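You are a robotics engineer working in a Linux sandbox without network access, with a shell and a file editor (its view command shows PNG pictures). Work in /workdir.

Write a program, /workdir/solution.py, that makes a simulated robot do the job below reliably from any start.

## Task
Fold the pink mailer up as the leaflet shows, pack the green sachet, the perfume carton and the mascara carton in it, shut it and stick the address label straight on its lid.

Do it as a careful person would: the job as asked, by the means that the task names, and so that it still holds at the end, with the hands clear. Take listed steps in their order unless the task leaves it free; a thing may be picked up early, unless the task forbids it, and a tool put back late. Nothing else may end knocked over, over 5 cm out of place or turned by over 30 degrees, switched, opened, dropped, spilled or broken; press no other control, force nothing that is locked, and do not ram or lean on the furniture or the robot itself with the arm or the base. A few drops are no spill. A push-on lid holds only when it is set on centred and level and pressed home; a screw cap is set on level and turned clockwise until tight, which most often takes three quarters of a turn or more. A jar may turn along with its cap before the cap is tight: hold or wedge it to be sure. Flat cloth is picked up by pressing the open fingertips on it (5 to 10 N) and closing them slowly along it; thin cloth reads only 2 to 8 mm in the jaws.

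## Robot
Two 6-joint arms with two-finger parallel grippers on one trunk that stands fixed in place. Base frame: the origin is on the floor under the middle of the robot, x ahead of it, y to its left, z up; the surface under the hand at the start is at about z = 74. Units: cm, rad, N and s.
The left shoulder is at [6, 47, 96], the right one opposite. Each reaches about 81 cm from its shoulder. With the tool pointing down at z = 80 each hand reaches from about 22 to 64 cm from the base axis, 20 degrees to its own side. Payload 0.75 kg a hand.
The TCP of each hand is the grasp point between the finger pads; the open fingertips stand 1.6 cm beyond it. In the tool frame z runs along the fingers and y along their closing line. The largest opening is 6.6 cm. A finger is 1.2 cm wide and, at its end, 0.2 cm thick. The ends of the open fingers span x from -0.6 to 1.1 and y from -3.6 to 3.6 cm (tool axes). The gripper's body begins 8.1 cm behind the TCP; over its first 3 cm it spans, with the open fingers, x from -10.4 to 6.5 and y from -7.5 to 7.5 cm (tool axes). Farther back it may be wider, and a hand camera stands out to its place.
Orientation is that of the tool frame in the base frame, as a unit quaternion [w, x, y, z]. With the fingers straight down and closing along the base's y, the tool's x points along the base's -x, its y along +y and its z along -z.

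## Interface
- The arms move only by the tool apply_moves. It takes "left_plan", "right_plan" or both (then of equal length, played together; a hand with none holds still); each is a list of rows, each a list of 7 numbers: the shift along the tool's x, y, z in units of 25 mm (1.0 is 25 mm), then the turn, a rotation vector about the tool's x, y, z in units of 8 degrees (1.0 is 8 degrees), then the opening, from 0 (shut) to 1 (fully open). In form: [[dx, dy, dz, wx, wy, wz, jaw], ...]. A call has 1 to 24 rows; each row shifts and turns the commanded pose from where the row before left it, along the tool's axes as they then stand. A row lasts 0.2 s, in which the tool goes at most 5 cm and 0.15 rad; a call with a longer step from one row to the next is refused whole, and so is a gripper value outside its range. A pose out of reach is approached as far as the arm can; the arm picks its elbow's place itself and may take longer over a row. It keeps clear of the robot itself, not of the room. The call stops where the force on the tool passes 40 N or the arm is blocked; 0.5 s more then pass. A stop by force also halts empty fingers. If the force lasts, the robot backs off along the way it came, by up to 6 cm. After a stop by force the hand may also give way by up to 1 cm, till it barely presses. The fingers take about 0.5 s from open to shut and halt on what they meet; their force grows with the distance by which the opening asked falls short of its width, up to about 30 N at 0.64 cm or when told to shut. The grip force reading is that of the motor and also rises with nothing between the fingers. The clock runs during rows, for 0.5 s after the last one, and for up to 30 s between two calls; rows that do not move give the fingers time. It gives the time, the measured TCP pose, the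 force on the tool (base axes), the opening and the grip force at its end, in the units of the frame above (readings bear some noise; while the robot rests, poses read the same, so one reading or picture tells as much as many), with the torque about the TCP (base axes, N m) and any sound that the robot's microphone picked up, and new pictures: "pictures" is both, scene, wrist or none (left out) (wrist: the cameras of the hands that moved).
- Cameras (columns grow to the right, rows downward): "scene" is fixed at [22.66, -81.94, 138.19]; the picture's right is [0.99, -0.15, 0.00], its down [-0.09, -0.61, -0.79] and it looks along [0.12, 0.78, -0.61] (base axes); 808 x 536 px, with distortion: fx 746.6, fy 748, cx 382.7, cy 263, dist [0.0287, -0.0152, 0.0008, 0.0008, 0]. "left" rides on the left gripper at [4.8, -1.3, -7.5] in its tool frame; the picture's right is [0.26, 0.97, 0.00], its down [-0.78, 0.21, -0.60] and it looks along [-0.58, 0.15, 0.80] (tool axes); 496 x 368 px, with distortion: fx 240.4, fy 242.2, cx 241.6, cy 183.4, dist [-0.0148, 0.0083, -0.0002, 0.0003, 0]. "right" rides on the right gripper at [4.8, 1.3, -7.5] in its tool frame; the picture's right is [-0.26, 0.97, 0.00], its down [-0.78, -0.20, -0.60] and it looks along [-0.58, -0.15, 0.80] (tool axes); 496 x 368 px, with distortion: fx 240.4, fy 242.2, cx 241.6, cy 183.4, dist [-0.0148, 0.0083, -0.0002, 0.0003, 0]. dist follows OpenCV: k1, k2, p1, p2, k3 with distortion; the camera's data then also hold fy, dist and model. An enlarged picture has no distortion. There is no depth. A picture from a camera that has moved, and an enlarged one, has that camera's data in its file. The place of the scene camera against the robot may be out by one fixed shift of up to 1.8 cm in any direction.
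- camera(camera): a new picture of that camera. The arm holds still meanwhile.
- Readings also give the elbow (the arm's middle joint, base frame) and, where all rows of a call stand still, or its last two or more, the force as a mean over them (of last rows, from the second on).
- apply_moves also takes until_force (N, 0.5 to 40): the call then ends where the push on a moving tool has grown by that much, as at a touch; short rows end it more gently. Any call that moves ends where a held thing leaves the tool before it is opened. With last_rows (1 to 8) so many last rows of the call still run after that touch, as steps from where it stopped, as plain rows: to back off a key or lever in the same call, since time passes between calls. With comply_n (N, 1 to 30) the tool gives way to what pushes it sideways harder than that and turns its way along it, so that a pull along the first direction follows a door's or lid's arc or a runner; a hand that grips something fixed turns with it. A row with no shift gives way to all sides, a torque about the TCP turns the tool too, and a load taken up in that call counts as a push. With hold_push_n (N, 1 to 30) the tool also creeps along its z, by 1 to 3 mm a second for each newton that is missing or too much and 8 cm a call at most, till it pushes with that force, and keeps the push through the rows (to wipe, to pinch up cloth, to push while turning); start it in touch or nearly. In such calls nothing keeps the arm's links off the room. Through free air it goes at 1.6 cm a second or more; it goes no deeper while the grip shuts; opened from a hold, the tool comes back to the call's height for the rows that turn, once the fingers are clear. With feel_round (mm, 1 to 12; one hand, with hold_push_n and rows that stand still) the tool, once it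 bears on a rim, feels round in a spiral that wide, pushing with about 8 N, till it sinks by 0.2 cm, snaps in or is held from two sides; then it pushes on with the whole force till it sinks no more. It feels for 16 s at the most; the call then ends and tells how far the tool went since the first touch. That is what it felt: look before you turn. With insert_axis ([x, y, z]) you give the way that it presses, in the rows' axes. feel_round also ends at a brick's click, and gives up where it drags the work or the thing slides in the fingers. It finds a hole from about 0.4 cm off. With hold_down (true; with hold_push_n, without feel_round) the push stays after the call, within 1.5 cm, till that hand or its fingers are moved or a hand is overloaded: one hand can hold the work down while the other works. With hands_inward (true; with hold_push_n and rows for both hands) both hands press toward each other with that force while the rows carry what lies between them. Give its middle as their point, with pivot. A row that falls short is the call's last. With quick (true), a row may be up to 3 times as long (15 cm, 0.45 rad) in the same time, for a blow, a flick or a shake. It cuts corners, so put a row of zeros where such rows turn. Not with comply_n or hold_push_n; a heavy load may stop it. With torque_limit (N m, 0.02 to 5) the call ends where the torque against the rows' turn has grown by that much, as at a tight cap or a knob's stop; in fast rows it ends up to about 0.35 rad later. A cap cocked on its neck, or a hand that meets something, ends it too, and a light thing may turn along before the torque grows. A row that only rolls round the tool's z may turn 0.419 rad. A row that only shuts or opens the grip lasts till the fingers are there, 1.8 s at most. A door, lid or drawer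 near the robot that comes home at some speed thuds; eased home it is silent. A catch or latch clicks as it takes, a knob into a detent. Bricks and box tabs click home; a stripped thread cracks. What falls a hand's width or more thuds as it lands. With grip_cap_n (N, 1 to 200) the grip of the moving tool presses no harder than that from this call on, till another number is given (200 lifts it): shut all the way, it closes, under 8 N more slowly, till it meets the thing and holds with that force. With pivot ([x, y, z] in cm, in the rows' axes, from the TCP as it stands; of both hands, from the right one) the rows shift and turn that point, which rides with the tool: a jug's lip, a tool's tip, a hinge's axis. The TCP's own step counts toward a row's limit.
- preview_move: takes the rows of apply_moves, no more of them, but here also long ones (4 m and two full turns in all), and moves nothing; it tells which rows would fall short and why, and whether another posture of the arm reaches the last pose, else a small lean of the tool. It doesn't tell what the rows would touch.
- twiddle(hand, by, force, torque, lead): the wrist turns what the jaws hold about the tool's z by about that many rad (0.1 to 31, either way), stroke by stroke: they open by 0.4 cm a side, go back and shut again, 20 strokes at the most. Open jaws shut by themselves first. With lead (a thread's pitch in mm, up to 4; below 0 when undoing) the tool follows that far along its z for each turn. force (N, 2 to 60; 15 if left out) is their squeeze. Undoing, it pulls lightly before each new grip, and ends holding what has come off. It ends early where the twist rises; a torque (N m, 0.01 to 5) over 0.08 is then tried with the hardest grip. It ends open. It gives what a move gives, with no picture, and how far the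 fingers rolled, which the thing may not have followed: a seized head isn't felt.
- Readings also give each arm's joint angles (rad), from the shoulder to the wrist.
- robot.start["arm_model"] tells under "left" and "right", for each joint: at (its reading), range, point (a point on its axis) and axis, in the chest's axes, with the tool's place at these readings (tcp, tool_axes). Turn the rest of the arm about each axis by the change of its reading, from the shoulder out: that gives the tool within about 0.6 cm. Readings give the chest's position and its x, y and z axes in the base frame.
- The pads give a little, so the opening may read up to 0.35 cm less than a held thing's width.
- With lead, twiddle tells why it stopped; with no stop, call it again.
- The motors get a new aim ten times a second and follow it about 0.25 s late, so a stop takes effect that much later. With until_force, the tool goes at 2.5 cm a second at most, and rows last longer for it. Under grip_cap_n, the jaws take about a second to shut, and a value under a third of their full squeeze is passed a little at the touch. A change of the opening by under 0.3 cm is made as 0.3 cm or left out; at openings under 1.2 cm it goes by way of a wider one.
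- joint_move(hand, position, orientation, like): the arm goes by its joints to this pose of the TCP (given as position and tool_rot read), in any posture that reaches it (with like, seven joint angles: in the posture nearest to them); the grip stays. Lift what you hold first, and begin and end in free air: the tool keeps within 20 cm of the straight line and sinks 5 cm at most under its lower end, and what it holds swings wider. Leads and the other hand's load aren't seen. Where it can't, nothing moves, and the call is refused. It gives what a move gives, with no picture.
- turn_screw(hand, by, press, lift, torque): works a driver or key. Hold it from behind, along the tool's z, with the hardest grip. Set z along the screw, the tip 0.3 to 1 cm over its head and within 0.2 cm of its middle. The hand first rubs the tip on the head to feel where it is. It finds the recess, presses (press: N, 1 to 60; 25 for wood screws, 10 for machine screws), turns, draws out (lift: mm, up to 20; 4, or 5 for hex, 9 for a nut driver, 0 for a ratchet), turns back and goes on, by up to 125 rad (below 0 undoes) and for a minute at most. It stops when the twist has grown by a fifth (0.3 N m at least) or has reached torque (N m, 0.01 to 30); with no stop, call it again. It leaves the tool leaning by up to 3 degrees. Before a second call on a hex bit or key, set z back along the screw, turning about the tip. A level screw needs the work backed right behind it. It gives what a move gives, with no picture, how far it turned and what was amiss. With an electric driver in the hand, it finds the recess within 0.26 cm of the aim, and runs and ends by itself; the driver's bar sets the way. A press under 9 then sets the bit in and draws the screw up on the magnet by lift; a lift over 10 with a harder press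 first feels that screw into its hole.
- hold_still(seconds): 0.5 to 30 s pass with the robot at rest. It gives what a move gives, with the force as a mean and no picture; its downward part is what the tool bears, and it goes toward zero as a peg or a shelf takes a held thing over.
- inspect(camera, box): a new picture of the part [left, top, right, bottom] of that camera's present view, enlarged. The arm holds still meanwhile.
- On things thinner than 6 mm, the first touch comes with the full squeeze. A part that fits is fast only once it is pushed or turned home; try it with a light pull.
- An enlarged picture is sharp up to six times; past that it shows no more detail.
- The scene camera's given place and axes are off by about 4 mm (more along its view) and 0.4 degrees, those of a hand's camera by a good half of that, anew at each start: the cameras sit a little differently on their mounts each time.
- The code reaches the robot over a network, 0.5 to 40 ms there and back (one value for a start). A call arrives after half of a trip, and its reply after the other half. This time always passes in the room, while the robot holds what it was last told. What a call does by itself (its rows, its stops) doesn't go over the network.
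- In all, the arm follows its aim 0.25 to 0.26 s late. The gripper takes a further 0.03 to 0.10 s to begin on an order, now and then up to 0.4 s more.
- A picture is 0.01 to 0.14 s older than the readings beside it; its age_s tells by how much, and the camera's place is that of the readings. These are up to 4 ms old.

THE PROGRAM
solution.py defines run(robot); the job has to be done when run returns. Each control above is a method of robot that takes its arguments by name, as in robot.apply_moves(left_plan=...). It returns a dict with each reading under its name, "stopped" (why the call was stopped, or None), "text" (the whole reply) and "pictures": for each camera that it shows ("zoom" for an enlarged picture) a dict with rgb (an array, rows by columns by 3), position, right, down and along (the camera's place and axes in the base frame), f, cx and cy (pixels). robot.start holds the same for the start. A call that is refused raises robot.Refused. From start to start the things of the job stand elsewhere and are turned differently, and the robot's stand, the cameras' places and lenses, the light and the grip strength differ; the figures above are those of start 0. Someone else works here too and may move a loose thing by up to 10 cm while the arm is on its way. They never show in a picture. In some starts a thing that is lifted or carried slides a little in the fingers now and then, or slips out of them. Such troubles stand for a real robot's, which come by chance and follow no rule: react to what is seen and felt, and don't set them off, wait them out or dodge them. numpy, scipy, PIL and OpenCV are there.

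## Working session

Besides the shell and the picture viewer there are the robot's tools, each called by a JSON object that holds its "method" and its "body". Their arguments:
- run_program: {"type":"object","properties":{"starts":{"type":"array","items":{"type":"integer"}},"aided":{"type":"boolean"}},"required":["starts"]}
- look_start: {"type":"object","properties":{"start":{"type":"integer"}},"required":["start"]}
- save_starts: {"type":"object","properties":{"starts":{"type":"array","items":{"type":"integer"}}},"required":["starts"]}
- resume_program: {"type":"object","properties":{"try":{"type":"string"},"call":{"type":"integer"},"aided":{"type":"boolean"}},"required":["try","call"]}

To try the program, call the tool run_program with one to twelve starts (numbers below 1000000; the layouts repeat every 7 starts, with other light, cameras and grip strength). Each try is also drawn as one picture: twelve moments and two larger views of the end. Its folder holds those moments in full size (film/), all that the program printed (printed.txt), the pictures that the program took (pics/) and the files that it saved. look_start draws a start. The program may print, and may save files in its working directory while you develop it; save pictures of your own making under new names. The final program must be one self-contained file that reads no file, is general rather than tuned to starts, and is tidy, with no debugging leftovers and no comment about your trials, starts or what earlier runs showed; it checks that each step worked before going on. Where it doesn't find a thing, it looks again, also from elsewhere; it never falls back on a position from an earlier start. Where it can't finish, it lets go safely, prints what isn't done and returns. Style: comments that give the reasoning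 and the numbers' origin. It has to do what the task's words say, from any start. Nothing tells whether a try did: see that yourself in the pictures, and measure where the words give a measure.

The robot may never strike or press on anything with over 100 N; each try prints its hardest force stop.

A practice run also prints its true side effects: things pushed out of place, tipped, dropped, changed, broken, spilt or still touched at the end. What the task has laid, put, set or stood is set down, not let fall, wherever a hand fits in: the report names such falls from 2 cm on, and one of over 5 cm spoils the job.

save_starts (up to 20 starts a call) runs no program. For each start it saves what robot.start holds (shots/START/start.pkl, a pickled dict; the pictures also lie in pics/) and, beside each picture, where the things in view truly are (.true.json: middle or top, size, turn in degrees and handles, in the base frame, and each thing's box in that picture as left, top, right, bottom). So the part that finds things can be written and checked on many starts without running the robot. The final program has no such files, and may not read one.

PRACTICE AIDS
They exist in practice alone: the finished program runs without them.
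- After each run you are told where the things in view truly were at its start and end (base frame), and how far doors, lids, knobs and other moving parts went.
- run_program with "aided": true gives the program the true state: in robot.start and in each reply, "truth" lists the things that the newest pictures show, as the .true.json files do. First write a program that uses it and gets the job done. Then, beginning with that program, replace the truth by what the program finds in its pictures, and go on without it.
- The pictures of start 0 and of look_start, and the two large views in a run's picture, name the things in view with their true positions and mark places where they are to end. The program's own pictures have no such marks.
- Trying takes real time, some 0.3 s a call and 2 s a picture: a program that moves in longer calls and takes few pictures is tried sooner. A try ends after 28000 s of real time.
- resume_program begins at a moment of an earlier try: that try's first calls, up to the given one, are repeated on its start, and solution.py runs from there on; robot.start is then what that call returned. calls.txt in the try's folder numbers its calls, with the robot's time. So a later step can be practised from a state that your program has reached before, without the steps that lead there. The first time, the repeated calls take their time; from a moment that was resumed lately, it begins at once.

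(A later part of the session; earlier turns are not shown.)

```bash
cd /workdir/runs && for s in 067_start122 067_start124 067_start125 067_start126 067_start123; do echo "=== $s"; awk '/done: lock the right/{f=1} f' $s/log.txt | grep "lift_side\|raise_side\|roll_side\|lock_side\|unroll\|press_ridge\|!!\|>>" | cut -c1-200 | sed -n 5,19p; done
```

```text
=== 067_start122
165 482 lift_side<fold_side l -4.0 13.9 4.0 F 3 1 0 w0.2/31; Lo=41 Lt=1 Li=7 | 36.4 -0.5 0.7
166 486 lift_side<fold_side l -3.2 15.6 0.9 F -1 6 5 w0.2/32; B=84 Lo=7 Lt=93 Li=8 | 36.6 -0.6 -0.9
168 494 lift_side<fold_side l -3.4 13.5 4.9 F -2 6 -2 w0.2/32; B=88 Lo=47 Lt=54 Li=5 | 36.6 -0.6 -0.4
169 497 lift_side<fold_side l -3.8 14.3 12.1 F -0 1 -3 w5.2/0; Lid=-1 Li=12 Lw=44 | 36.5 -0.2 -0.4
170 501 raise_side<fold_side l -0.8 15.4 1.2 F -4 8 7 w0.0/25; Lo=19 Lt=60 | 36.6 -0.6 -0.5
171 503 raise_side<fold_side l -0.4 9.6 4.9 F -1 6 0 w0.0/24; Lo=86 Lt=-18 Li=5 Lfe=89 Lbe=89 Lw=55 | 37.0 -1.2 -2.9
173 511 raise_side<fold_side l -1.1 15.5 5.3 F 5 -3 -4 w4.8/0; Lo=54 Lt=2 Li=15 Lfe=86 | 37.0 -1.2 -3.0
174 515 roll_side<fold_side l 1.4 10.5 5.4 F -1 19 -2 w4.7/0; Lo=91 Lt=22 Li=-18 Lfe=95 Lbe=96 | 37.6 -1.6 -6.8
175 517 roll_side<fold_side l 2.6 10.1 6.0 F -5 24 22 w4.6/0; Lt=80 Li=-67 Lfe=111 Lbe=112 | 38.2 -2.2 -10.9
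176 520 roll_side<fold_side r -3.2 13.9 11.1 F 5 -5 -2 w0.0/25; Lt=65 Li=-52 Lfe=90 Lbe=90 Lw=126 | 35.4 -5.1 -14.5
177 522 lock_side<fold_side l -0.3 9.7 3.0 F 0 -1 2 w2.3/0; Lo=76 Lt=79 Li=19 Lfe=88 Lbe=88 Lw=86 | 36.8 -5.5 -1.0 z83.6 t78
178 523 lock_side<fold_side l -0.8 9.7 2.6 F 1 -1 2 w1.4/0; Lid=-2 Lo=78 Lt=78 | 36.4 -5.5 -1.0 z83.3 t78
179 524 lock_side<fold_side l -1.5 10.1 0.3 F 1 -1 19 w0.0/2; Lid=-3 Lo=85 Lt=72 Li=16 Lfe=89 Lbe=89 Lw=81 | 35.1 -5.5 -8.0 z83.5 t85
180 527 lock_side<fold_side l -1.0 9.5 2.1 F 3 -6 -4 w2.3/0; Lt=74 Li=13 Lw=80 | 35.4 -5.9 -7.0 z83.4 t85
181 528 lock_side<fold_side l -1.3 9.8 1.7 F 3 -6 -3 w0.0/24;  | 35.4 -5.9 -7.0 z83.4 t85
=== 067_start124
141 424 lift_side<fold_side l -3.9 13.4 4.1 F 1 -0 1 w0.2/25; Lo=45 Lt=-4 Li=8 | 36.6 -0.5 -0.0
142 428 lift_side<fold_side l -3.1 15.6 0.9 F 0 7 5 w0.3/25; Lo=6 Lt=88 Li=15 | 36.8 -0.6 -1.6
144 436 lift_side<fold_side l -3.2 14.3 4.5 F -3 11 -4 w0.2/25; B=87 Lo=37 Lt=63 Li=5 | 36.8 -0.6 -1.0 z74.3 t1
145 438 lift_side<fold_side l -3.8 14.4 12.1 F -1 1 -4 w5.3/0; Lid=-1 Lo=21 Lt=51 Li=16 Lw=16 | 36.7 -0.6 -0.9
146 443 raise_side<fold_side l -0.9 15.4 0.9 F -7 11 7 w0.0/20; Lo=16 Lt=63 | 36.8 -0.7 -1.2
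147 445 raise_side<fold_side l -0.0 10.1 4.5 F -1 10 -3 w0.0/20; B=84 Lo=79 Lt=6 Li=-17 Lbe=89 Lw=38 | 37.3 -1.2 -4.1
149 453 raise_side<fold_side l -1.0 15.3 5.4 F 4 -3 -5 w4.8/0; B=88 Lo=53 Lt=25 Li=-0 Lw?41 | 37.2 -1.2 -3.4
150 457 roll_side<fold_side l 1.3 10.3 5.1 F -2 19 -2 w4.6/0; Lo=91 Lt=21 Li=-30 Lfe=116 Lbe=99 | 38.2 -1.8 -9.3
151 459 roll_side<fold_side l 2.5 9.9 6.0 F -9 27 23 w4.5/0; Lt=77 Li=-62 Lfe=141 Lbe=105 | 38.7 -2.4 -13.3
152 462 roll_side<fold_side r -3.1 14.3 11.1 F 3 -5 -2 w0.0/18; Lt=60 Li=-45 Lfe=98 Lbe=94 Lw=123 | 35.8 -5.6 -17.1
153 464 lock_side<fold_side l 0.2 9.2 3.7 F 3 -0 10 w2.3/0; Lo=82 Lt=83 Li=29 Lfe=88 Lbe=88 Lw=83 | 36.1 -3.7 -13.0 z82.0 t59
154 465 lock_side<fold_side l 0.1 9.2 3.6 F 4 -4 12 w1.4/0; Lo=81 Lt=80 Li=32 Lw=78 | 36.0 -3.4 -13.0 z82.0 t58
155 466 lock_side<fold_side l -0.1 9.2 2.7 F 2 -2 35 w0.0/1; F=86 Lid=-4 Lo=78 Lt=62 Li=56 | 36.1 -2.6 -11.0 z82.3 t61
156 468 lock_side<fold_side l -0.5 9.1 2.7 F 5 -7 1 w2.3/0; Lid=-2 Lo=79 Lt=49 Li=72 | 35.6 -3.7 -11.0 z82.6 t65
157 470 lock_side<fold_side l -0.5 9.1 2.7 F 3 -5 3 w0.0/20; B=87 Lid=-4 Lo=77 Lt=54 Li=65 | 35.6 -3.0 -11.0 z82.2 t61
=== 067_start125
152 466 lift_side<fold_side l -3.8 13.8 3.9 F -0 -0 1 w0.2/22; Lo=40 Lt=2 Li=8 | 36.4 0.1 0.7
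153 470 lift_side<fold_side l -3.0 15.6 0.9 F 0 4 5 w0.3/22; Lo=6 Lt=86 Li=18 | 36.6 0.0 -1.0
155 478 lift_side<fold_side l -3.4 14.2 4.7 F -2 10 -3 w0.3/22; Lo=36 Lt=61 Li=9 | 36.5 0.1 0.0 z74.4 t2
156 480 lift_side<fold_side l -3.8 14.5 12.0 F 1 0 -3 w5.3/0; Lid=-1 Lo=20 Lt=50 Li=16 Lw=14 | 36.4 0.0 0.5
157 485 raise_side<fold_side l -0.8 15.3 1.2 F -5 8 6 w0.0/15; Lo=18 Lt=60 | 36.5 0.0 0.2
158 487 raise_side<fold_side l 0.1 10.3 4.7 F -1 11 -1 w0.0/16; B=84 Lid=-8 Lo=78 Lt=5 Li=-18 Lbe=87 Lw=30 | 37.0 -0.6 -1.8
160 495 raise_side<fold_side l -1.1 15.7 5.3 F 4 -2 -5 w4.8/0; B=88 Lid=-1 Lo=49 Lt=25 Li=0 Lbe=86 Lw=14 | 36.8 -0.5 -1.1
161 498 roll_side<fold_side l 1.2 10.4 5.2 F -1 18 -2 w4.5/0; B=83 Lid=-6 Lo=91 Lt=19 Li=-28 Lfe=111 Lbe=97 Lw=77 | 37.7 -1.1 -6.4
162 502 roll_side<fold_side l 2.4 9.8 6.0 F -3 23 24 w4.3/0; Lid=-3 Lt=77 Li=-62 Lfe=127 Lbe=102 Lw=128 | 38.3 -1.7 -10.1
163 504 roll_side<fold_side r -3.0 13.9 11.3 F 5 -5 -2 w0.0/16; B=85 Lid=-5 Lt=62 Li=-49 Lfe=93 Lbe=91 Lw=120 | 35.7 -4.8 -13.2
164 506 lock_side<fold_side l 0.1 9.4 3.6 F 3 -0 11 w2.3/0; F=86 B=87 Lid=-1 Lo=83 Lt=85 Li=29 Lfe=89 Lbe=89 Lw=83 | 35.8 -2.6 -10.0 z82.2 t61
165 507 lock_side<fold_side l 0.0 9.3 3.5 F 4 -4 13 w1.4/0; Lo=82 Lt=81 Li=33 Lw=78 | 35.7 -2.4 -10.0 z82.2 t60
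166 509 lock_side<fold_side l -0.2 9.3 2.7 F 0 -1 35 w0.0/11; Lid=-4 Lo=78 Lt=66 Li=52 | 35.7 -1.8 -8.0 z82.3 t62
167 511 lock_side<fold_side l -0.5 9.2 2.7 F 4 -7 2 w2.3/0; Lo=79 Lt=56 Li=66 | 35.4 -2.8 -8.0 z82.6 t66
168 512 lock_side<fold_side l -0.6 9.4 2.7 F 4 -7 3 w0.0/18; Lo=77 Lt=57 Li=61 | 35.3 -2.0 -8.0 z82.3 t61
=== 067_start126
149 438 lift_side<fold_side l -3.9 13.9 3.9 F -0 2 2 w0.2/33; Lo=40 Li=8 | 36.0 -0.0 2.2
150 441 lift_side<fold_side l -3.4 15.5 0.8 F -3 7 6 w0.2/33; B=85 Lo=6 Lt=94 | 36.1 -0.1 1.3
152 449 lift_side<fold_side l -3.5 13.6 4.7 F -1 5 -2 w0.2/33; B=88 Lo=47 Lt=54 Li=6 | 36.1 -0.1 1.4
153 452 lift_side<fold_side l -3.7 14.4 12.0 F 0 0 -3 w5.2/0; Lid=-1 Li=14 Lw=44 | 36.1 0.3 1.3
154 456 raise_side<fold_side l -1.0 15.3 1.0 F -5 7 6 w0.0/26; Lo=17 Lt=61 | 36.1 -0.1 1.3
155 458 raise_side<fold_side l -0.4 9.6 4.7 F -2 7 -0 w0.0/26; Lo=83 Lt=-14 Li=6 Lbe=89 Lw=55 | 36.6 -0.7 -1.4
157 466 raise_side<fold_side l -1.2 15.6 5.2 F 4 -3 -5 w4.8/0; Lo=52 Lt=6 Li=16 | 36.6 -0.7 -1.2
158 470 roll_side<fold_side l 1.4 10.4 5.2 F -1 19 -3 w4.7/0; Lo=91 Lt=25 Li=-22 Lfe=102 Lbe=102 | 37.3 -1.2 -5.8
159 473 roll_side<fold_side l 2.5 10.0 5.8 F -5 26 21 w4.7/0; Lt=86 Li=-72 Lfe=113 Lbe=114 | 37.9 -1.8 -9.7
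160 475 roll_side<fold_side r -3.1 14.0 11.1 F 4 -4 -1 w0.0/26; Lt=70 Li=-56 Lfe=91 Lbe=90 Lw=127 | 34.9 -4.8 -13.4
161 477 lock_side<fold_side l 0.1 9.5 3.4 F 2 1 9 w2.3/0; B=86 Lid=-5 Lo=85 Lt=87 Li=28 Lfe=89 Lbe=89 Lw=82 | 35.3 -2.2 -9.0 z82.5 t64
162 478 lock_side<fold_side l -0.1 9.4 3.3 F 3 -3 8 w1.5/0; Lo=84 Lt=84 Li=31 Lw=80 | 35.2 -2.1 -8.0 z82.4 t63
163 480 lock_side<fold_side l -0.2 9.2 2.7 F -0 -1 32 w0.0/0; Lid=-6 Lo=79 Lt=68 Li=49 Lbe=88 | 35.3 -1.9 -6.0 z82.4 t63
164 482 lock_side<fold_side l -0.4 9.3 2.7 F 4 -6 1 w2.4/0; Lid=-6 Lt=59 Li=62 | 35.3 -2.7 -5.0 z82.7 t66
165 484 lock_side<fold_side l -0.5 9.4 2.7 F 3 -4 3 w0.0/23; Lo=78 Lt=61 Li=58 | 35.1 -2.0 -5.0 z82.3 t62
=== 067_start123
139 415 lift_side<fold_side l -3.7 13.9 3.8 F -0 1 1 w0.2/33; Lo=38 Lt=3 Li=7 | 36.3 -1.1 0.5
140 418 lift_side<fold_side l -3.0 15.5 0.9 F 0 3 4 w0.2/33; Lo=6 Lt=95 | 36.5 -1.1 -0.7
142 426 lift_side<fold_side l -3.2 13.5 4.9 F -1 4 -2 w0.2/33; Lo=47 Lt=55 | 36.4 -1.1 -0.2
143 429 lift_side<fold_side l -3.8 14.5 11.8 F 0 1 -4 w5.3/0; Lid=-1 Lo=21 Li=18 Lw=9 | 36.4 -1.1 -0.2
144 434 raise_side<fold_side l -0.8 15.1 1.2 F -5 5 5 w0.0/26; Lo=20 Lt=58 | 36.4 -1.1 -0.2
145 436 raise_side<fold_side l -0.7 9.5 4.7 F -2 4 -1 w0.0/25; Lo=87 Lt=54 Li=19 Lbe=89 | 36.8 -1.5 -2.0
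147 444 raise_side<fold_side l -1.2 15.5 5.1 F 2 -1 -5 w4.8/0; Lo=49 Lbe=88 | 36.8 -1.5 -2.1
148 448 roll_side<fold_side l -0.8 8.0 5.6 F -2 5 -2 w4.8/0; Lo=90 Lt=56 Li=26 Lbe=90 | 36.8 -1.5 -1.9
149 450 roll_side<fold_side l -0.7 7.5 4.5 F -4 7 3 w4.5/0; Lt=78 Li=37 | 36.8 -1.5 -1.9
150 453 roll_side<fold_side r -2.8 13.8 11.1 F 5 -5 -1 w0.0/23; Lo=89 Lt=79 | 36.8 -1.6 -2.0
151 455 lock_side<fold_side l -0.6 8.7 3.1 F 2 -3 5 w2.5/12; Lo=90 Lt=86 Li=78 Lfe=92 Lbe=92 | 36.8 -1.4 -2.0 z74.4 t1
  !! ['stopped in row 4 (left hand): the held thing left the tool; the commanded pose is now the measured one']
152 457 lock_side<fold_side l -0.7 9.3 2.8 F 0 0 2 w1.4/10; Lt=71 Li=110 Lfe=90 Lbe=90 | 36.7 -1.5 -2.8
153 458 lock_side<fold_side l -0.7 9.3 2.7 F 4 -9 3 w1.4/10; r -2.9 14.1 11.0 F 4 -4 -1 w0.0/23;  | 36.7 -1.6 -2.8
  !! ['heard: click, click']
```

```bash
cd /workdir/dev && cat p2_model.py | sed -n 60,135p; cat > tr.py <<'EOF'
import sys,pickle,glob
exec(open('/workdir/dev/p1_motion.py').read()); exec(open('/workdir/dev/p2_model.py').read())
EOF
head -30 p1_motion.py
```

```text
SIDES = [inward_sides(o) for o in OUTLINE]
RIM_SPACING = 0.45


def rim_samples():
    """Points along all rims: panel, place, outward normal and the hinge they lie on (0 for a cut edge)."""
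    rows = []
    for i, outline in enumerate(OUTLINE):
        for a, b, n in zip(outline, np.roll(outline, -1, 0), SIDES[i][0]):
            count = max(1, int(norm(b - a) / RIM_SPACING))
            for t in (np.arange(count) + 0.5) / count:
                p = a + (b - a) * t
                crease = [j for j in range(1, len(NAMES)) if (j == i or PARENT[j] == i)
                          and abs((p - HINGE[j]) @ AWAY[j]) < 1e-6
                          and abs(p - (OUTLINE[j][0] + OUTLINE[j][-1]) / 2).max() < norm(OUTLINE[j][0] - OUTLINE[j][-1]) / 2]
                notch = NAMES[i] == "front" and p[0] < -11 and abs(p[1]) < 1.3
                tab = NAMES[i].endswith("inner") and abs(p[1]) > 22.2 and 1.6 < abs(p[0]) < 4.3
                if not notch and not tab:
                    rows.append((i, p, -n, crease[0] if crease else 0))
    for s in (1, -1):
        for e in (1, -1):
            for u in (2.2, 2.7, 3.2, 3.7):      # the four slots in the floor
                rows += [(0, vec(e * u, s * 8.4, 0), vec(0, s, 0), 0), (0, vec(e * u, s * 8.95, 0), vec(0, -s, 0), 0)]
            rows += [(0, vec(e * 1.8, s * 8.67, 0), vec(e, 0, 0), 0), (0, vec(e * 4.15, s * 8.67, 0), vec(-e, 0, 0), 0)]
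    for a in (-0.9, -0.3, 0.3, 0.9):            # the thumb notch in the front wall
        d = vec(np.cos(a), np.sin(a), 0)
        rows.append((INDEX["front"], vec(-11.9, 0, 0) + 1.1 * d, -d, 0))
    return [np.array(column) for column in zip(*rows)]


RIM_PANEL, RIM_POINT, RIM_OUT, RIM_CREASE = rim_samples()


def placed(state):
    """Each panel's rotation and shift from flat coordinates into the base frame.

    state holds the floor's x, y, yaw, lift, two tilts, and then the sixteen fold angles (rad)."""
    R, t = np.empty((len(NAMES), 3, 3)), np.empty((len(NAMES), 3))
    R[0] = rotv((state[4], state[5], 0)) @ rz(state[2])
    t[0] = state[0], state[1], TABLE + HALF + state[3]
    for i in range(1, len(NAMES)):
        p = PARENT[i]
        R[i] = R[p] @ rotv(AXIS[i] * state[5 + i])
        t[i] = t[p] + (R[p] - R[i]) @ HINGE[i]
    return R, t


def panel_index(hand, name):
    return INDEX[name if name in INDEX else hand + " " + name]


def locate(folds, panel, u, v, behind=0.0):
    """Where a point of the blank's left half gets to, and its panel's axes, in the mailer's frame.

    folds gives degrees by panel name. The point lies behind the card's middle plane by that much,
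    toward the face that lay on the table."""
    i, p, R = panel_index("left", panel), vec(u, v, -behind), np.eye(3)
    while i:
        turn = rotv(AXIS[i] * rad(folds[NAMES[i].replace("left ", "")]))
        i, p, R = PARENT[i], HINGE[i] + turn @ (p - HINGE[i]), turn @ R
    return p + HALF * UP, R


def hidden(R, t, eye, points, own):
    """Which points another panel hides from the eye."""
    blocked = np.zeros(len(points), bool)
    for i, (n, offset) in enumerate(SIDES):
        e, p = (eye - t[i]) @ R[i], (points - t[i]) @ R[i]
        side = np.sign(e[2])
        behind = np.nonzero((p[:, 2] * side < HALF - 0.04) & (own != i))[0]
        p = p[behind]
        hit = p + (e - p) * ((side * HALF - p[:, 2]) / (e[2] - p[:, 2] + 1e-9))[:, None]
        blocked[behind[(hit @ n.T > offset + 0.01).all(1)]] = True
    return blocked
import re
from collections import namedtuple
from contextlib import suppress
from functools import partial
from itertools import product

import numpy as np
import cv2
from scipy.spatial.transform import Rotation

HANDS = ("left", "right")
TIP = np.array([0.33, 0, 1.65])     # midway between the fingertips, in the tool frame
HALF_OPEN = 3.3     # half of the largest opening


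def rotv(v):
    return cv2.Rodrigues(np.asarray(v, float))[0]


def logr(R):
    return Rotation.from_matrix(R).as_rotvec()


def rx(a):
    c, s = np.cos(a), np.sin(a)
    return np.array([[1, 0, 0], [0, c, -s], [0, s, c]])


def ry(a):
    c, s = np.cos(a), np.sin(a)
```

```bash
cd /workdir/runs && for s in 067_start120 067_start121 067_start122 067_start124 067_start126 065_start110 065_start113 065_start116; do echo "=== $s"; awk '/done: lock the left/{exit} {print}' $s/log.txt | grep -v LOOK | grep -o "^[0-9]* [0-9]* [a-z_]*\|Lw.[-0-9]*" | awk '/^Lw/{printf "%s:%s  ", p, $0} !/^Lw/{p=$1" "$3}' | cut -c1-900; echo; done
```

```text
=== 067_start120
24 pry:Lw=13  25 pry:Lw=32  26 lift_edge:Lw=11  30 raise_back:Lw=24  31 raise_back:Lw=13  32 raise_back:Lw=5  39 raise_back:Lw=7  141 lift_side:Lw=10  

=== 067_start121
21 pry:Lw=16  22 pry:Lw=12  34 pry:Lw=52  35 lift_edge:Lw=26  41 raise_back:Lw=6  44 raise_back:Lw=4  46 raise_back:Lw=1  48 raise_back:Lw=9  137 park:Lw=10  154 lift_side:Lw=16  161 roll_side:Lw=122  162 lock_side:Lw=79  171 unroll_side:Lw=77  175 park:Lw=67  

=== 067_start122
35 pry:Lw=8  36 pry:Lw=20  37 lift_edge:Lw=4  40 pry:Lw=15  41 pry:Lw=52  42 lift_edge:Lw=32  55 raise_back:Lw=33  56 raise_back:Lw=7  59 raise_back:Lw=5  61 raise_back:Lw=3  63 raise_back:Lw=6  64 park:Lw=14  169 lift_side:Lw=44  171 raise_side:Lw=55  176 roll_side:Lw=126  177 lock_side:Lw=86  179 lock_side:Lw=81  180 lock_side:Lw=80  182 lock_side:Lw=75  185 lock_side:Lw=69  186 unroll_side:Lw=80  188 park:Lw=78  189 park:Lw=77  196 park:Lw=75  

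=== 067_start124
24 pry:Lw=16  25 pry:Lw=9  29 pry:Lw=37  30 lift_edge:Lw=23  34 raise_back:Lw=28  35 raise_back:Lw=23  36 raise_back:Lw=6  40 raise_back:Lw=4  41 raise_back:Lw=2  43 raise_back:Lw=9  46 park:Lw=10  145 lift_side:Lw=16  147 raise_side:Lw=38  149 raise_side:Lw?41  152 roll_side:Lw=123  153 lock_side:Lw=83  154 lock_side:Lw=78  162 unroll_side:Lw=77  166 park:Lw=61  178 park:Lw=63  195 park:Lw=64  218 park:Lw=65  

=== 067_start126
29 pry:Lw=18  30 pry:Lw=5  34 pry:Lw=35  35 pry:Lw=74  36 lift_edge:Lw=34  42 raise_back:Lw=6  47 raise_back:Lw=4  49 raise_back:Lw=9  50 park:Lw=16  153 lift_side:Lw=44  155 raise_side:Lw=55  160 roll_side:Lw=127  161 lock_side:Lw=82  162 lock_side:Lw=80  170 unroll_side:Lw=79  181 roll_side:Lw=82  184 lock_side:Lw=81  187 lock_side:Lw=76  188 lock_side:Lw=68  

=== 065_start110
24 pry:Lw=10  25 pry:Lw=29  26 lift_edge:Lw=10  29 pry:Lw=24  30 lift_edge:Lw=11  33 pry:Lw=28  34 lift_edge:Lw=11  38 raise_back:Lw=19  39 raise_back:Lw=12  40 raise_back:Lw=3  45 raise_back:Lw=0  47 raise_back:Lw=2  

=== 065_start113
22 pry:Lw=11  23 pry:Lw=27  24 lift_edge:Lw=8  27 pry:Lw=33  28 lift_edge:Lw=18  32 raise_back:Lw=27  33 raise_back:Lw=18  34 raise_back:Lw=6  39 raise_back:Lw=4  41 raise_back:Lw=6  144 lift_side:Lw=8  

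=== 065_start116
22 pry:Lw=13  23 pry:Lw=31  24 lift_edge:Lw=11  28 raise_back:Lw=23  29 raise_back:Lw=13  30 raise_back:Lw=5  
```

```bash
cd /workdir/dev && sed -n 1,58p p2_model.py
```

```text
TABLE = 74.0
HALF = 0.15         # half of the card's thickness


def blank():
    """The die-cut as {name: (parent, hinge place, direction away from the hinge, outline)}.

    Flat coordinates in cm: u runs toward the lid, v to the left, from the middle of the floor.
    Every outline starts and ends on its own hinge."""
    def both(half):
        return half + [(u, -v) for u, v in half[::-1]]

    def along(half):
        return half + [(-u, v) for u, v in half[::-1]]

    panels = {
        "floor": (None, 0, (0, 0), [(-5.66, 9.31), (5.66, 9.31), (5.66, -9.31), (-5.66, -9.31)]),
        "front": ("floor", 5.66, (-1, 0), both([(-5.66, 8.98), (-11.9, 8.98)])),
        "back": ("floor", 5.66, (1, 0), both([(5.66, 8.98), (11.97, 8.98)])),
        "lid": ("back", 11.97, (1, 0), both([(11.97, 8.18), (22.8, 8.18)])),
        "flap": ("lid", 22.8, (1, 0), both([(22.8, 7.7), (26.3, 7.7), (27.3, 7.43), (28.03, 6.7), (28.3, 5.7)])),
    }
    ear = [(5.9, 8.98), (5.9, 13.75), (6.35, 14.22), (10.05, 14.22), (11.45, 11.7), (11.65, 8.98)]
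    wing = [(12.1, 8.18), (12.25, 8.9), (12.6, 9.8), (13.25, 10.8), (14.2, 11.8), (15.6, 12.85), (16.75, 13.55),
            (20.15, 13.55), (22.05, 8.18)]
    for hand, s in SIDE.items():
        for name, parent, hinge, outline in (
                ("outer", "floor", 9.31, along([(5.7, 9.31), (5.7, 15.64)])),
                ("top", hand + " outer", 15.64, along([(5.3, 15.64), (5.3, 16.33)])),
                ("inner", hand + " top", 16.33, along([(5.3, 16.33), (5.0, 22.33)])),
                ("front ear", "front", 8.98, [(-u, v) for u, v in ear]),
                ("back ear", "back", 8.98, ear),
                ("wing", "lid", 8.18, wing)):
            panels[hand + " " + name] = (parent, hinge, (0, s), [(u, s * v) for u, v in outline])
    return panels


PANELS = blank()
NAMES = list(PANELS)
INDEX = {name: i for i, name in enumerate(NAMES)}
PARENT = [INDEX.get(PANELS[n][0]) for n in NAMES]
OUTLINE = [np.c_[PANELS[n][3], np.zeros(len(PANELS[n][3]))] for n in NAMES]
AWAY = np.array([(*PANELS[n][2], 0) for n in NAMES], float)
HINGE = AWAY * np.array([PANELS[n][1] for n in NAMES])[:, None]
UP = vec(0, 0, 1)
AXIS = np.cross(AWAY, UP)
CARRIES = np.eye(len(NAMES), dtype=bool)        # CARRIES[a, b]: turning hinge a moves panel b
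for _i in range(1, len(NAMES)):
    CARRIES[:, _i] |= CARRIES[:, PARENT[_i]]


def inward_sides(outline):
    """Unit normals and offsets of an outline's sides: a point p is inside where normals @ p > offsets."""
    d = np.roll(outline, -1, 0) - outline
    n = np.cross(UP, d) / norm(d, axis=1)[:, None]
    n *= np.sign(n[0] @ (outline.mean(0) - outline[0]))
```

```bash
cd /workdir/runs && awk '/done: shut the mailer/{f=1} f' 067_start125/log.txt | cut -c1-220 | head -70; cd ../dev; sed -n '/^def label_in/,$p' p8_goods.py | head -5; grep -n "^def \|^[A-Z_]* *=" p8_goods.py
```

```text
>> done: shut the mailer 268 762
269 764 search<take_label l -5.8 32.9 26.1 F 0 0 -4 w6.6/0;  | 36.1 2.8 -14.0
270 766 take_label<stick_label l -8.0 38.7 17.6 F 6 -2 0 w6.6/0;  | 36.1 2.8 -14.0
271 772 take_label<stick_label l -12.9 37.0 13.4 F 1 0 2 w6.6/0;  | 36.1 2.8 -14.0
272 773 take_label<stick_label l -12.7 37.1 8.1 F -3 -2 3 w6.6/0;  | 36.1 2.8 -14.0
273 776 take_label<stick_label l -12.1 37.0 8.3 F 3 3 0 w0.0/20;  | 36.1 2.8 -14.0 <address -9.5 36.6 8.5 y-120.0 t18>
>> trouble with sticking the label: the fingers missed the label
274 778 back_off<withdraw l -13.2 41.4 11.0 F -0 -1 -5 w2.0/0; r 1.6 23.8 23.0 F -0 0 -5 w6.6/0;  | 36.1 2.8 -14.0 <address -10.1 36.5 7.5 y-121.0 t1>
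275 783 park<withdraw l -2.1 22.9 17.1 F 1 -0 -3 w6.6/0; r -2.0 23.2 16.9 F 1 -1 2 w6.6/0;  | 36.1 2.8 -14.0
   LOOK 0.3s pose err 0.1 -0.1 -0.4 | Flap 83/88 | unseen []
== mark job9 call 275 t 782.6
276 784 search<take_label l -6.2 32.9 26.2 F 1 -0 -4 w6.6/0;  | 36.1 2.8 -14.0
277 787 take_label<stick_label l -8.5 38.7 17.6 F 6 -0 -0 w6.6/0;  | 36.1 2.8 -14.0
278 792 take_label<stick_label l -13.4 36.9 13.4 F 1 1 2 w6.6/0;  | 36.1 2.8 -14.0
279 794 take_label<stick_label l -13.2 37.1 8.1 F -4 -2 2 w6.6/0;  | 36.1 2.8 -14.0
280 796 take_label<stick_label l -12.7 36.9 8.3 F 3 1 0 w0.0/21;  | 36.1 2.8 -14.0 <address -9.7 36.4 8.5 y-121.0 t0>
281 799 take_label<stick_label l -9.6 35.9 18.6 F 4 2 -3 w0.0/20;  | 36.1 2.8 -14.0 <address -7.6 35.6 16.6 y-121.0 t49>
>> trouble with sticking the label: the label stayed on the feeder
282 802 back_off<withdraw l -10.4 40.5 21.6 F 0 -1 -3 w2.0/0; r -1.8 23.9 23.0 F 0 -0 -3 w6.6/0;  | 36.1 2.8 -14.0 <address -12.2 41.2 18.1 y150.0 t92>
283 806 park<withdraw l -2.2 23.0 17.1 F 7 -3 -0 w6.4/0; r -1.9 23.1 16.7 F 0 -0 2 w6.6/0;  | 36.1 2.8 -14.0 <address 0.9 22.9 13.8 y60.0 t90>
   LOOK 0.3s pose err 0.0 -0.2 -0.3 | Flap 82/88 | unseen []
== mark job9 call 283 t 806.2
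284 808 search<take_label l -6.1 33.1 26.1 F -0 0 -4 w6.4/0;  | 36.1 2.8 -14.0 <address -3.1 35.3 23.1 y91.0 t92>
285 811 take_label<stick_label l -2.2 29.2 17.5 F -6 1 1 w6.4/0;  | 36.1 2.8 -14.0 <address -2.7 32.3 14.4 y114.0 t86>
286 817 take_label<stick_label l 0.1 25.5 17.1 F 3 -4 -3 w6.4/0;  | 36.1 2.8 -14.0 <address 1.3 23.4 13.0 y-81.0 t91>
287 820 take_label<stick_label l 0.6 24.5 8.4 F -2 1 4 w6.4/0;  | 36.1 2.8 -14.0 <address 3.4 22.6 3.7 y-88.0 t120>
288 822 take_label<stick_label l 0.5 25.2 8.2 F 3 -2 -5 w0.0/17;  | 36.1 2.8 -14.0 <address 5.9 23.4 0.0 y-87.0 t180>
>> trouble with sticking the label: the fingers missed the label
289 824 back_off<withdraw l -3.5 23.3 11.3 F 3 -2 -4 w2.0/0; r -2.0 23.8 23.0 F -1 -0 -3 w6.6/0;  | 36.1 2.8 -14.0
290 829 park<withdraw l -2.2 23.0 17.0 F 6 -2 -0 w6.4/0; r -1.9 23.1 16.8 F 0 -1 3 w6.6/0;  | 36.1 2.8 -14.0
   LOOK 0.3s pose err 0.0 -0.2 -0.3 | Flap 81/88? | unseen []
== mark job9 call 290 t 829.0
>> gave up on sticking the label at 290
3:def search(rig, hand, find, what):
14:CARTON_TILT = 13
15:GOODS_GRIP = 14     # N: firm for a few grams, and gentle on a thin carton
18:def bite_of(size):
22:def pick_up(rig, good):
61:def lay_sachet(rig):
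87:def lay_flat(rig, size, v, azimuth, under):
103:BERTHS = {SACHET.name: (-2, 0, 0), PERFUME.name: (3.1, 0, 0), MASCARA.name: (-3, 30, 0.6)}
106:def pack(rig, good):
121:def is_packed(rig, good):
135:def pack_good(rig, good):
149:LABEL_PLACE = (0.1, -1.8)
150:STAND_EDGE = vec(17.5, 83.3)      # x and z of the stand's upper front edge
151:RAIL = np.array(list(product((-3.6, 2.5), (-7.5, 7.5), (-7.5, -10.3))))       # corners of the fingers' rail, in the tool frame
154:def label_lean(slope):
158:def holds_label(rig):
163:def clears_stand(rig, hand, way):
170:def take_label(rig):
199:def stick_label(rig):
231:def label_on_lid(rig):
```

```bash
cd /workdir/dev; sed -n 1,238p p8_goods.py; cat p4b_things.py
```

```text
def search(rig, hand, find, what):
    """Look down on the table on this hand's side from several places, until find(views) gives something."""
    for x, y, z in ((38.5, 36, 26), (46, 42, 24), (31, 42, 24), (38, 26, 26), (40, 52, 24)):
        rig.plan({hand: [rig.at(hand, (x, y, z), (90, -12, 0), 1, frame=(TABLE * UP, np.eye(3)))]})
        found = find(rig.glance())
        if found is not None:
            return found
    raise Blocked(f"the {what} is not to be seen")


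SACHET_HEIGHT, SACHET_BITE = 8.0, 1.5
CARTON_TILT = 13
GOODS_GRIP = 14     # N: firm for a few grams, and gentle on a thin carton


def bite_of(size):
    return SACHET_BITE if size[2] > 2 else max(size[2] - 0.45, 0.4)


def pick_up(rig, good):
    """Pinch a good across its width from above and lift it; gives its shape.

    Someone may move it meanwhile, so it is seen again from every height, last with the fingers beside it."""
    def find(views):
        return locate_good([views["right"], views["scene"]], good)

    def at(up, gap, step):
        lean = (90, 0, 0) if sight.size[2] > 2 else (-90, CARTON_TILT, 180)
        return rig.at("right", (0, 0, up), lean, min(gap / (2 * HALF_OPEN), 1), step=step, frame=(sight.top, rz(sight.yaw)))

    sight, stage = search(rig, "right", find, good.name), 0
    for _ in range(10):
        goal = (at(8, 6.6, 4), at(1.2, 6.6, 2), at(-bite_of(sight.size), sight.size[0] + 3, 0.8))[stage]
        rig.plan({"right": [goal]})
        before, sight = sight, find(rig.glance())
        if sight is None and stage == 0:
            raise Blocked(f"lost sight of the {good.name}")
        sight = sight or before
        still = norm(sight.top - before.top) < 0.7 and abs(np.sin(sight.yaw - before.yaw)) < 0.2
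        arrived = rig.pose("right")[0][2] < goal.tip[2] + 0.6
        if stage == 2 and still and arrived:
            break
        if stage == 2:
            rig.plan({"right": rise(rig, "right", 3)})
        stage = 2 if stage == 1 and still else 1
    else:
        raise Blocked(f"could not get the fingers round the {good.name}")
    rig.plan({"right": [goal._replace(jaw=0)]})
    rig.pause(5)
    rig.play(grip_cap_n=GOODS_GRIP)
    # The pads give by up to 0.35 cm, and the sachet's sealed rim is 0.3 cm thick.
    if not max(sight.size[0] - 0.6, 0.1) < rig.width("right") < sight.size[0] + 0.5:
        raise Blocked(f"the {good.name} is not squarely in the fingers")
    rig.plan({"right": [goal._replace(tip=vec(*goal.tip[:2], z), jaw=0, step=step) for z, step in ((goal.tip[2] + 2.5, 1), (TABLE + 15, 2.5))]})
    rig.play(carrying=True)
    return sight.size


def lay_sachet(rig):
    foot = vec(-0.7, -6.6, 2 * HALF)

    def at(angle, tilt, width, up=0.0, back=0.0, step=1.0):
        """The lower finger bears the sachet's upper end, which has sunk by this angle."""
        lean = tool(88, tilt, 270)
        end = foot + rx(-rad(angle)) @ vec(0, 0.3, SACHET_HEIGHT) + vec(0, back, up + 0.3 * np.sin(rad(angle)))
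        tip = end + ramp(angle, (40, 75), (SACHET_BITE, 1.2)) * lean[:, 2]
        return rig.at("right", tip, lean, width / (2 * HALF_OPEN), -1, step=step)

    def held(tilt, *place):
        return at(tilt, tilt, 0.6, *place)._replace(jaw=0)

    rig.plan({"right": [held(10, 8.5, 19, 3.5)]})
    rig.look(carrying=True)
    rig.plan({"right": [held(10, 8.5, 8, 3.5), held(20, 8.5, 2.5, 3), held(33, 2, 0.5, 2), held(33)]})
    rig.pause(1)
    rig.play(carrying=True)
    rig.plan({"right": [at(36, 33, 2.4)]})
    rig.pause(2)
    rig.plan({"right": [at(50, 28, 4), at(62, 22, 5), at(70, 17, 5.5), at(76, 15, 5.5), at(76, 15, 5.5, -0.2, 1.9, 0.4)]})
    rig.pause(2)
    rig.play(grip_cap_n=200)
    rig.plan({"right": [at(76, 10, 4.5, 2, 1.2), at(76, 10, 4.5, 10, 1.2, 2.5)]})


def lay_flat(rig, size, v, azimuth, under):
    def at(up, gap=0.0, down=0.0, step=1.0, out=0.0):
        place = 0.4 - 0.1 * out, v + out, 2 * HALF + under + size[2] - bite_of(size) + up
        return rig.at("right", place, (azimuth, CARTON_TILT, 180), min(gap / (2 * HALF_OPEN), 1), push=(0, 0, -down), step=step)

    rig.plan({"right": [at(10, step=3.5, out=15)]})
    rig.look(carrying=True)
    rig.plan({"right": [at(8.5, step=3.5), at(1.5, step=2), at(0, down=2, step=0.6)]})
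    rig.pause(1)
    rig.play(carrying=True)
    rig.plan({"right": [at(0, size[0] + 0.9)]})
    rig.pause(2)
    rig.plan({"right": [at(2, size[0] + 0.9), at(11, size[0] + 0.9, step=3)]})
    rig.play(grip_cap_n=200)


BERTHS = {SACHET.name: (-2, 0, 0), PERFUME.name: (3.1, 0, 0), MASCARA.name: (-3, 30, 0.6)}


def pack(rig, good):
    size = pick_up(rig, good)
    for _ in range(2):
        try:
            return lay_sachet(rig) if size[2] > 2 else lay_flat(rig, size, *BERTHS[good.name])
        except Blocked:
            if rig.jaw["right"] > 0 or rig.width("right") < 0.1:
                raise
            rig.plan({"right": rise(rig, "right", max(TABLE + 15 - rig.way["right"].tip[2], 1))})
            rig.play(carrying=True)
    rig.plan({"right": [rig.at("right", (0, 17, z), (90, 0, 0), 0, step=step) for z, step in ((15, 3), (0.6, 1))]})
    rig.play(until_force=6)
    raise Blocked(f"the {good.name} would not go in and was set down beside the box")


def is_packed(rig, good):
    """Whether the hand's camera, from over the box, sees a good patch of the good's colour on its floor."""
    for place, lean in (((-3, 6, 15), (90, 0, 0)), ((-2.5, 0, 15), (20, 13, 180))):
        rig.plan({"right": [rig.at("right", (-3, 16, 15), lean, 1), rig.at("right", place, lean, 1)]})
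        view = rig.glance()["right"]
        origin, axes = rig.frame()
        floor = origin + np.array(list(product(np.arange(-5, 5.1, 0.25), np.arange(-7.5, 7.6, 0.25), [1.2]))) @ axes.T
        pixel = view.project(floor)[0]
        seen = (view.sample(pixel[None], good_evidence(view, good))[0] > 0.5) & view.inside(pixel)
        if seen.sum() * 0.25 ** 2 > 3:
            return True
    return False


def pack_good(rig, good):
    for _ in range(4):
        try:
            pack(rig, good)
        except Blocked as stop:
            print(f"trouble with the {good.name}: {stop}")
            withdraw(rig, blocked=True)
        packed = is_packed(rig, good)
        withdraw(rig)
        if packed:
            return
    raise Unfinished(f"packing the {good.name}")


LABEL_PLACE = (0.1, -1.8)
STAND_EDGE = vec(17.5, 83.3)      # x and z of the stand's upper front edge
RAIL = np.array(list(product((-3.6, 2.5), (-7.5, 7.5), (-7.5, -10.3))))       # corners of the fingers' rail, in the tool frame


def label_lean(slope):
    return ry(rad(slope)) @ tool(54, 90, 90)


def holds_label(rig):
    """Paper reads as no opening at all, but it raises the motor's force by a third over that of empty jaws."""
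    return rig.last["left_gripper_force"] > 1.14 * rig.empty_grip


def clears_stand(rig, hand, way):
    """The robot keeps 1.5 cm from its stand, going by its motors' readings; the true pose has to clear it too."""
    poses = (way.tip - way.R @ TIP, way.R), chain(hand, rig.motor_angles(hand, way.tip, way.R))[:2]
    corners = np.concatenate([p + RAIL @ R.T for p, R in poses])
    return norm(np.maximum(corners[:, ::2] - STAND_EDGE, 0), axis=1).min() > 1.9


def take_label(rig):
    def find(views):
        return locate_label(views["left"], rig.fingers)

    x, y, yaw = search(rig, "left", find, "address label")
    rig.plan({"left": [rig.at("left", (1, 3, FEEDER_TOP + 10), (90, -8, 0), 1, frame=(vec(x, y, TABLE), rz(yaw)))]})
    closer = find(rig.glance())
    x, y, yaw = (x, y, yaw) if closer is None else closer
    frame = vec(x, y, TABLE + FEEDER_TOP) - rz(yaw)[:, 0] * (LABEL_LENGTH / 2 - LABEL_OVERHANG), rz(yaw)      # at the feeder's edge

    def at(ahead, up, slope, width=0.0, finger=0, step=1.5):
        return rig.at("left", (ahead, 0, up), label_lean(slope), width / (2 * HALF_OPEN), finger, step=step, frame=frame)

    slope = next((slope for slope in (44, 52) if clears_stand(rig, "left", at(-4.2, -1.8, slope, 6.6, 1))), 60)
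    below, (ahead, _, up) = ramp(slope, (44, 60), (1.8, 1.3)), ry(rad(slope)) @ vec(-1.38, 0, -0.7)
    rig.plan({"left": [at(-4.2, 7, slope, 6.6, 1, 4), at(-4.2, -below, slope, 6.6, 1, 2)]})
    rig.play()
    rig.plan({"left": [at(-3.1, -below, slope, 5, 1)] + [at(ahead, up, slope, width) for width in (3.5, 2, 1, 0)]})
    rig.pause(3)
    rig.play()
    if not holds_label(rig):
        raise Blocked("the fingers missed the label")
    rig.plan({"left": [at(ahead, up, max(slope, steep), step=1) for ahead, up, steep in ((-0.8, 2, 45), (0.7, 4.5, 50), (2.2, 7.5, 55))]
              + [at(2.2, 11, 45, step=1)]})
    rig.play(carrying=True)
    if not holds_label(rig):
        raise Blocked("the label stayed on the feeder")


def stick_label(rig):
    u, v = LABEL_PLACE
    far = u + LABEL_LENGTH / 2

    def held(ahead, up, width=0.0, back=0.0, step=1.0):
        lean = label_lean(45)
        return rig.at("left", vec(far - ahead, v, LID_TOP + up) - back * lean[:, 2], lean, width / (2 * HALF_OPEN), step=step)

    def dab(strip, across, up, force=0.0, step=1.5):
        place = far - (strip + 0.5) * LABEL_LENGTH / 3, across - v, LID_TOP + up
        return rig.at("right", place, (100, 35, 90), 0, push=(0, 0, -force), step=step)

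    take_label(rig)
    rig.plan({"left": [held(4.7, 11, step=3), held(4.7, 8.5, step=2)]})
    rig.look(carrying=True)
    rig.plan({"left": [held(4.7, 6.8), held(4.7, 5.4), held(5.7, 4), held(6.4, 2.5)], "right": [dab(-0.1, 14, 8, step=4)]})
    rig.play()
    rig.plan({"right": [dab(-0.1, 3, 6, step=4), dab(-0.1, 0, 1.5), dab(-0.1, 0, 0, 7, 0.5)]})
    rig.pause(2)
    rig.play()
    rig.plan({"left": [held(6.4, 2.7, 1.4)]})
    rig.pause(3)
    rig.plan({"left": [held(ahead, up, 1.4, step=0.6) for ahead, up in ((7.8, 2.3), (9.5, 2), (10.5, 3))]})
    rig.play(chunk=4)
    rig.plan({"left": [held(6, 7, 1.4, 12, 3)]})
    for strip, across in product((0, 1, 2), (-1.7, 1.7)):
        rig.plan({"right": rise(rig, "right", 1.2)[:1] + [dab(strip, across, 1.2, step=2), dab(strip, across, 0, 7, 0.6)]})
        rig.pause(2)
    rig.plan({"right": [dab(2, 1.7, 2), dab(2, 3, 9, step=3)]})
    rig.play()


def label_on_lid(rig):
    """The label's u, v and turn on the lid as the parked hands' cameras see it, or None."""
    views = [view for view in rig.views().values() if view.hand]
    maps = [(np.where(view.pink, -1, 1) * (view.tone.max(2) > 0.5)).astype(np.float32) for view in views]
    origin, axes = rig.frame()
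    start = vec(*(origin + axes @ (*LABEL_PLACE, 0))[:2], rig.belief.x[2])
    share, pose = fit_label(views, maps, LID_TOP, rectangle(-5, 5, 5), start)
    return vec(*((vec(*pose[:2], TABLE) - origin) @ axes)[:2], deg(pose[2] - start[2])) if share > 0.3 else None


BLOCK_TOP, FEEDER_TOP, LID_TOP = 2.4, 7.5, 6.5      # heights above the table
LABEL_LENGTH, LABEL_WIDTH, LABEL_OVERHANG = 8.5, 6.0, 2.8

# tint tells a good's colour from a = log(R / G), b = log(B / G) and the brightness g, all relative to the table.
# The limits lie between the colours of the goods and the wooden block's a, b = 0.11, -0.16; glare pales the
# yellow carton toward the sachet's green, but also makes it brighter than the sachet ever is.
# shapes lists how a good may be met: (width between the jaws, length, height) and the level that it rises from.
Good = namedtuple("Good", "name tint shapes")
SACHET = Good("green sachet", lambda a, b, g: (a < ramp(g, (0.8, 1.04), (0.055, 0.02))) & (-0.32 < b) & (b < -0.07) & (g < 1.04),
              [((0.5, 6, 6), BLOCK_TOP), ((6, 8, 0.6), BLOCK_TOP), ((6, 8, 0.6), 0)])
PERFUME = Good("perfume carton", lambda a, b, g: (b < np.where(g > 1.1, -0.25, -0.36)) & (-0.08 < a) & (a < 0.45),
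               [((2.8, 7.5, 1.7), BLOCK_TOP), ((2.8, 7.5, 1.7), 0)])
MASCARA = Good("mascara carton", lambda a, b, g: (b - a > 0.3) & (a < -0.08),
               [((2, 9, 1.7), BLOCK_TOP), ((2, 9, 1.7), 0)])
Sight = namedtuple("Sight", "top yaw size")        # middle of the upper face, direction of the width, shape


def patches(mask):
    """The outlines of a mask's patches of over 40 pixels, the largest first."""
    outlines = cv2.findContours(mask.astype(np.uint8), cv2.RETR_EXTERNAL, cv2.CHAIN_APPROX_SIMPLE)[0]
    return sorted((o for o in outlines if cv2.contourArea(o) > 40), key=cv2.contourArea, reverse=True)


def good_evidence(view, good):
    """1 on the good's colour and -1 on wood and card. Grey counts a little against the good, unless it lies
    within a coloured patch's hull: there it is glare or print. The robot may hide anything, and counts 0."""
    tone = cv2.GaussianBlur(view.tone, (0, 0), 0.7)
    log = np.log(tone + 0.04)
    a, b = log[..., 0] - log[..., 1], log[..., 2] - log[..., 1]
    lit = view.tone.max(2) > 0.38
    own = good.tint(a, b, np.where(view.rgb[..., 0] > 248, 1.2, tone[..., 1])) & lit
    hulls = np.zeros(own.shape, np.uint8)
    for outline in patches(own):
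        cv2.fillConvexPoly(hulls, cv2.convexHull(outline), 1)
    ground = (np.hypot(a - 0.11, b + 0.16) < 0.08) | view.pink
    return (np.select([own, ground, hulls > 0], [1, -1, 0.6], -0.3) * lit).astype(np.float32)


def within_outline(view, image, corners):
    """The sum of an image over the silhouette of a convex body, and the number of pixels in that."""
    pixel, depth = view.project(corners)
    low, high = (np.clip(end, 0, image.shape[::-1]).astype(int) for end in (pixel.min(0), pixel.max(0) + 2))
    if depth.min() < 1 or (high <= low).any():
        return 0.0, 0
    mask = np.zeros((high - low)[::-1], np.uint8)
    cv2.fillConvexPoly(mask, cv2.convexHull(np.round((pixel - low) * 16).astype(np.int32)), 1, shift=4)
    return (image[low[1]:high[1], low[0]:high[0]] * mask).sum(), mask.sum()


def locate_good(views, good):
    """Where a good lies, or None. The first view proposes places, and all views judge the silhouettes."""
    maps = [good_evidence(view, good) for view in views]
    best, sight = 0, None
    for outline, (size, level) in product(patches(maps[0] > 0)[:5], good.shapes):
        box = np.array(list(product((-0.5, 0.5), (-0.5, 0.5), (0, 1)))) * size

        def sums(pose, grown=1.0):
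            corners = box * (grown, grown, 1) @ rz(pose[2]).T + (*pose[:2], TABLE + level)
            return np.array([within_outline(view, image, corners) for view, image in zip(views, maps)])

        def merit(pose):
            return sums(pose)[:, 0].sum()

        x, y, _ = views[0].on_level(cv2.minAreaRect(outline)[0], TABLE + level + 0.7 * size[2])[0]
        if not (19 < x < 66 and -60 < y < 25):      # the part of the table that the right hand reaches
            continue
        turns = [climb(merit, vec(x, y, yaw), (0.8,)) for yaw in rad(np.arange(-80, 90, 20))]
        score, pose = climb(merit, max(turns, key=lambda turn: turn[0])[1], (2, 1, 0.5, 0.25, 0.1))
        agreement, area = sums(pose)[0]
        around, ring = sums(pose, 1.6)[0] - (agreement, area)
        if (around < -0.45 * ring) == (level > 0):      # wood all round tells the level better than the size does
            score *= 1.3
        if score > best and agreement > 0.2 * area > 0:
            yaw = (pose[2] + np.pi / 2) % np.pi - np.pi / 2
            best, sight = score, Sight(vec(*pose[:2], TABLE + level + size[2]), yaw, size)
    return sight


def rectangle(near, far, half_width):
    return np.array([(near, -half_width, 0), (far, -half_width, 0), (far, half_width, 0), (near, half_width, 0)], float)


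def fit_label(views, maps, level, border, start=None):
    """Share of a perfect match, and x, y, yaw of the label, from maps that are 1 on it and -1 on what it lies on.

    border is a rectangle of that ground round the label's middle."""
    label = rectangle(-LABEL_LENGTH / 2, LABEL_LENGTH / 2, LABEL_WIDTH / 2)
    if start is None:
        start = best_match(views, maps, level, [(border, -1), (label, 0.5)])[1]
    grid = np.array(list(product(np.arange(-7.1, 7.2, 0.2), np.arange(-5.1, 5.2, 0.2), [0])))
    on_label, on_border = (((grid >= shape.min(0)) & (grid <= shape.max(0))).all(1) for shape in (label, border))
    on_border &= ~on_label
    weight = np.where(on_label, 1.0, -1.0)[on_label | on_border]
    grid = grid[on_label | on_border]

    def seen(pose):
        points = grid @ rz(pose[2]).T + (*pose[:2], TABLE + level)
        pixels = [view.project(points)[0][None] for view in views]
        return weight * np.mean([(view.sample(p, image) * view.inside(p))[0] for view, image, p in zip(views, maps, pixels)], axis=0)

    pose = climb(lambda pose: seen(pose).sum(), start, (1, 0.5, 0.25, 0.1))[1]
    return min(seen(pose)[weight > 0].mean(), seen(pose)[weight < 0].mean()), pose


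def locate_label(view, fingers):
    """The label is a pale patch with the dark feeder on three sides; yaw points away from its free end."""
    bright = cv2.morphologyEx(view.tone.mean(2), cv2.MORPH_CLOSE, np.ones((5, 5), np.uint8))      # wipes out the print
    image = (np.clip((bright - 0.6) / 0.15, -1, 1) * ~fingers).astype(np.float32)
    border = rectangle(LABEL_OVERHANG + 0.4 - LABEL_LENGTH / 2, LABEL_LENGTH / 2 + 2, LABEL_WIDTH / 2 + 1.6)
    share, pose = fit_label([view], [image], FEEDER_TOP, border)
    return pose if share > 0.55 else None
```

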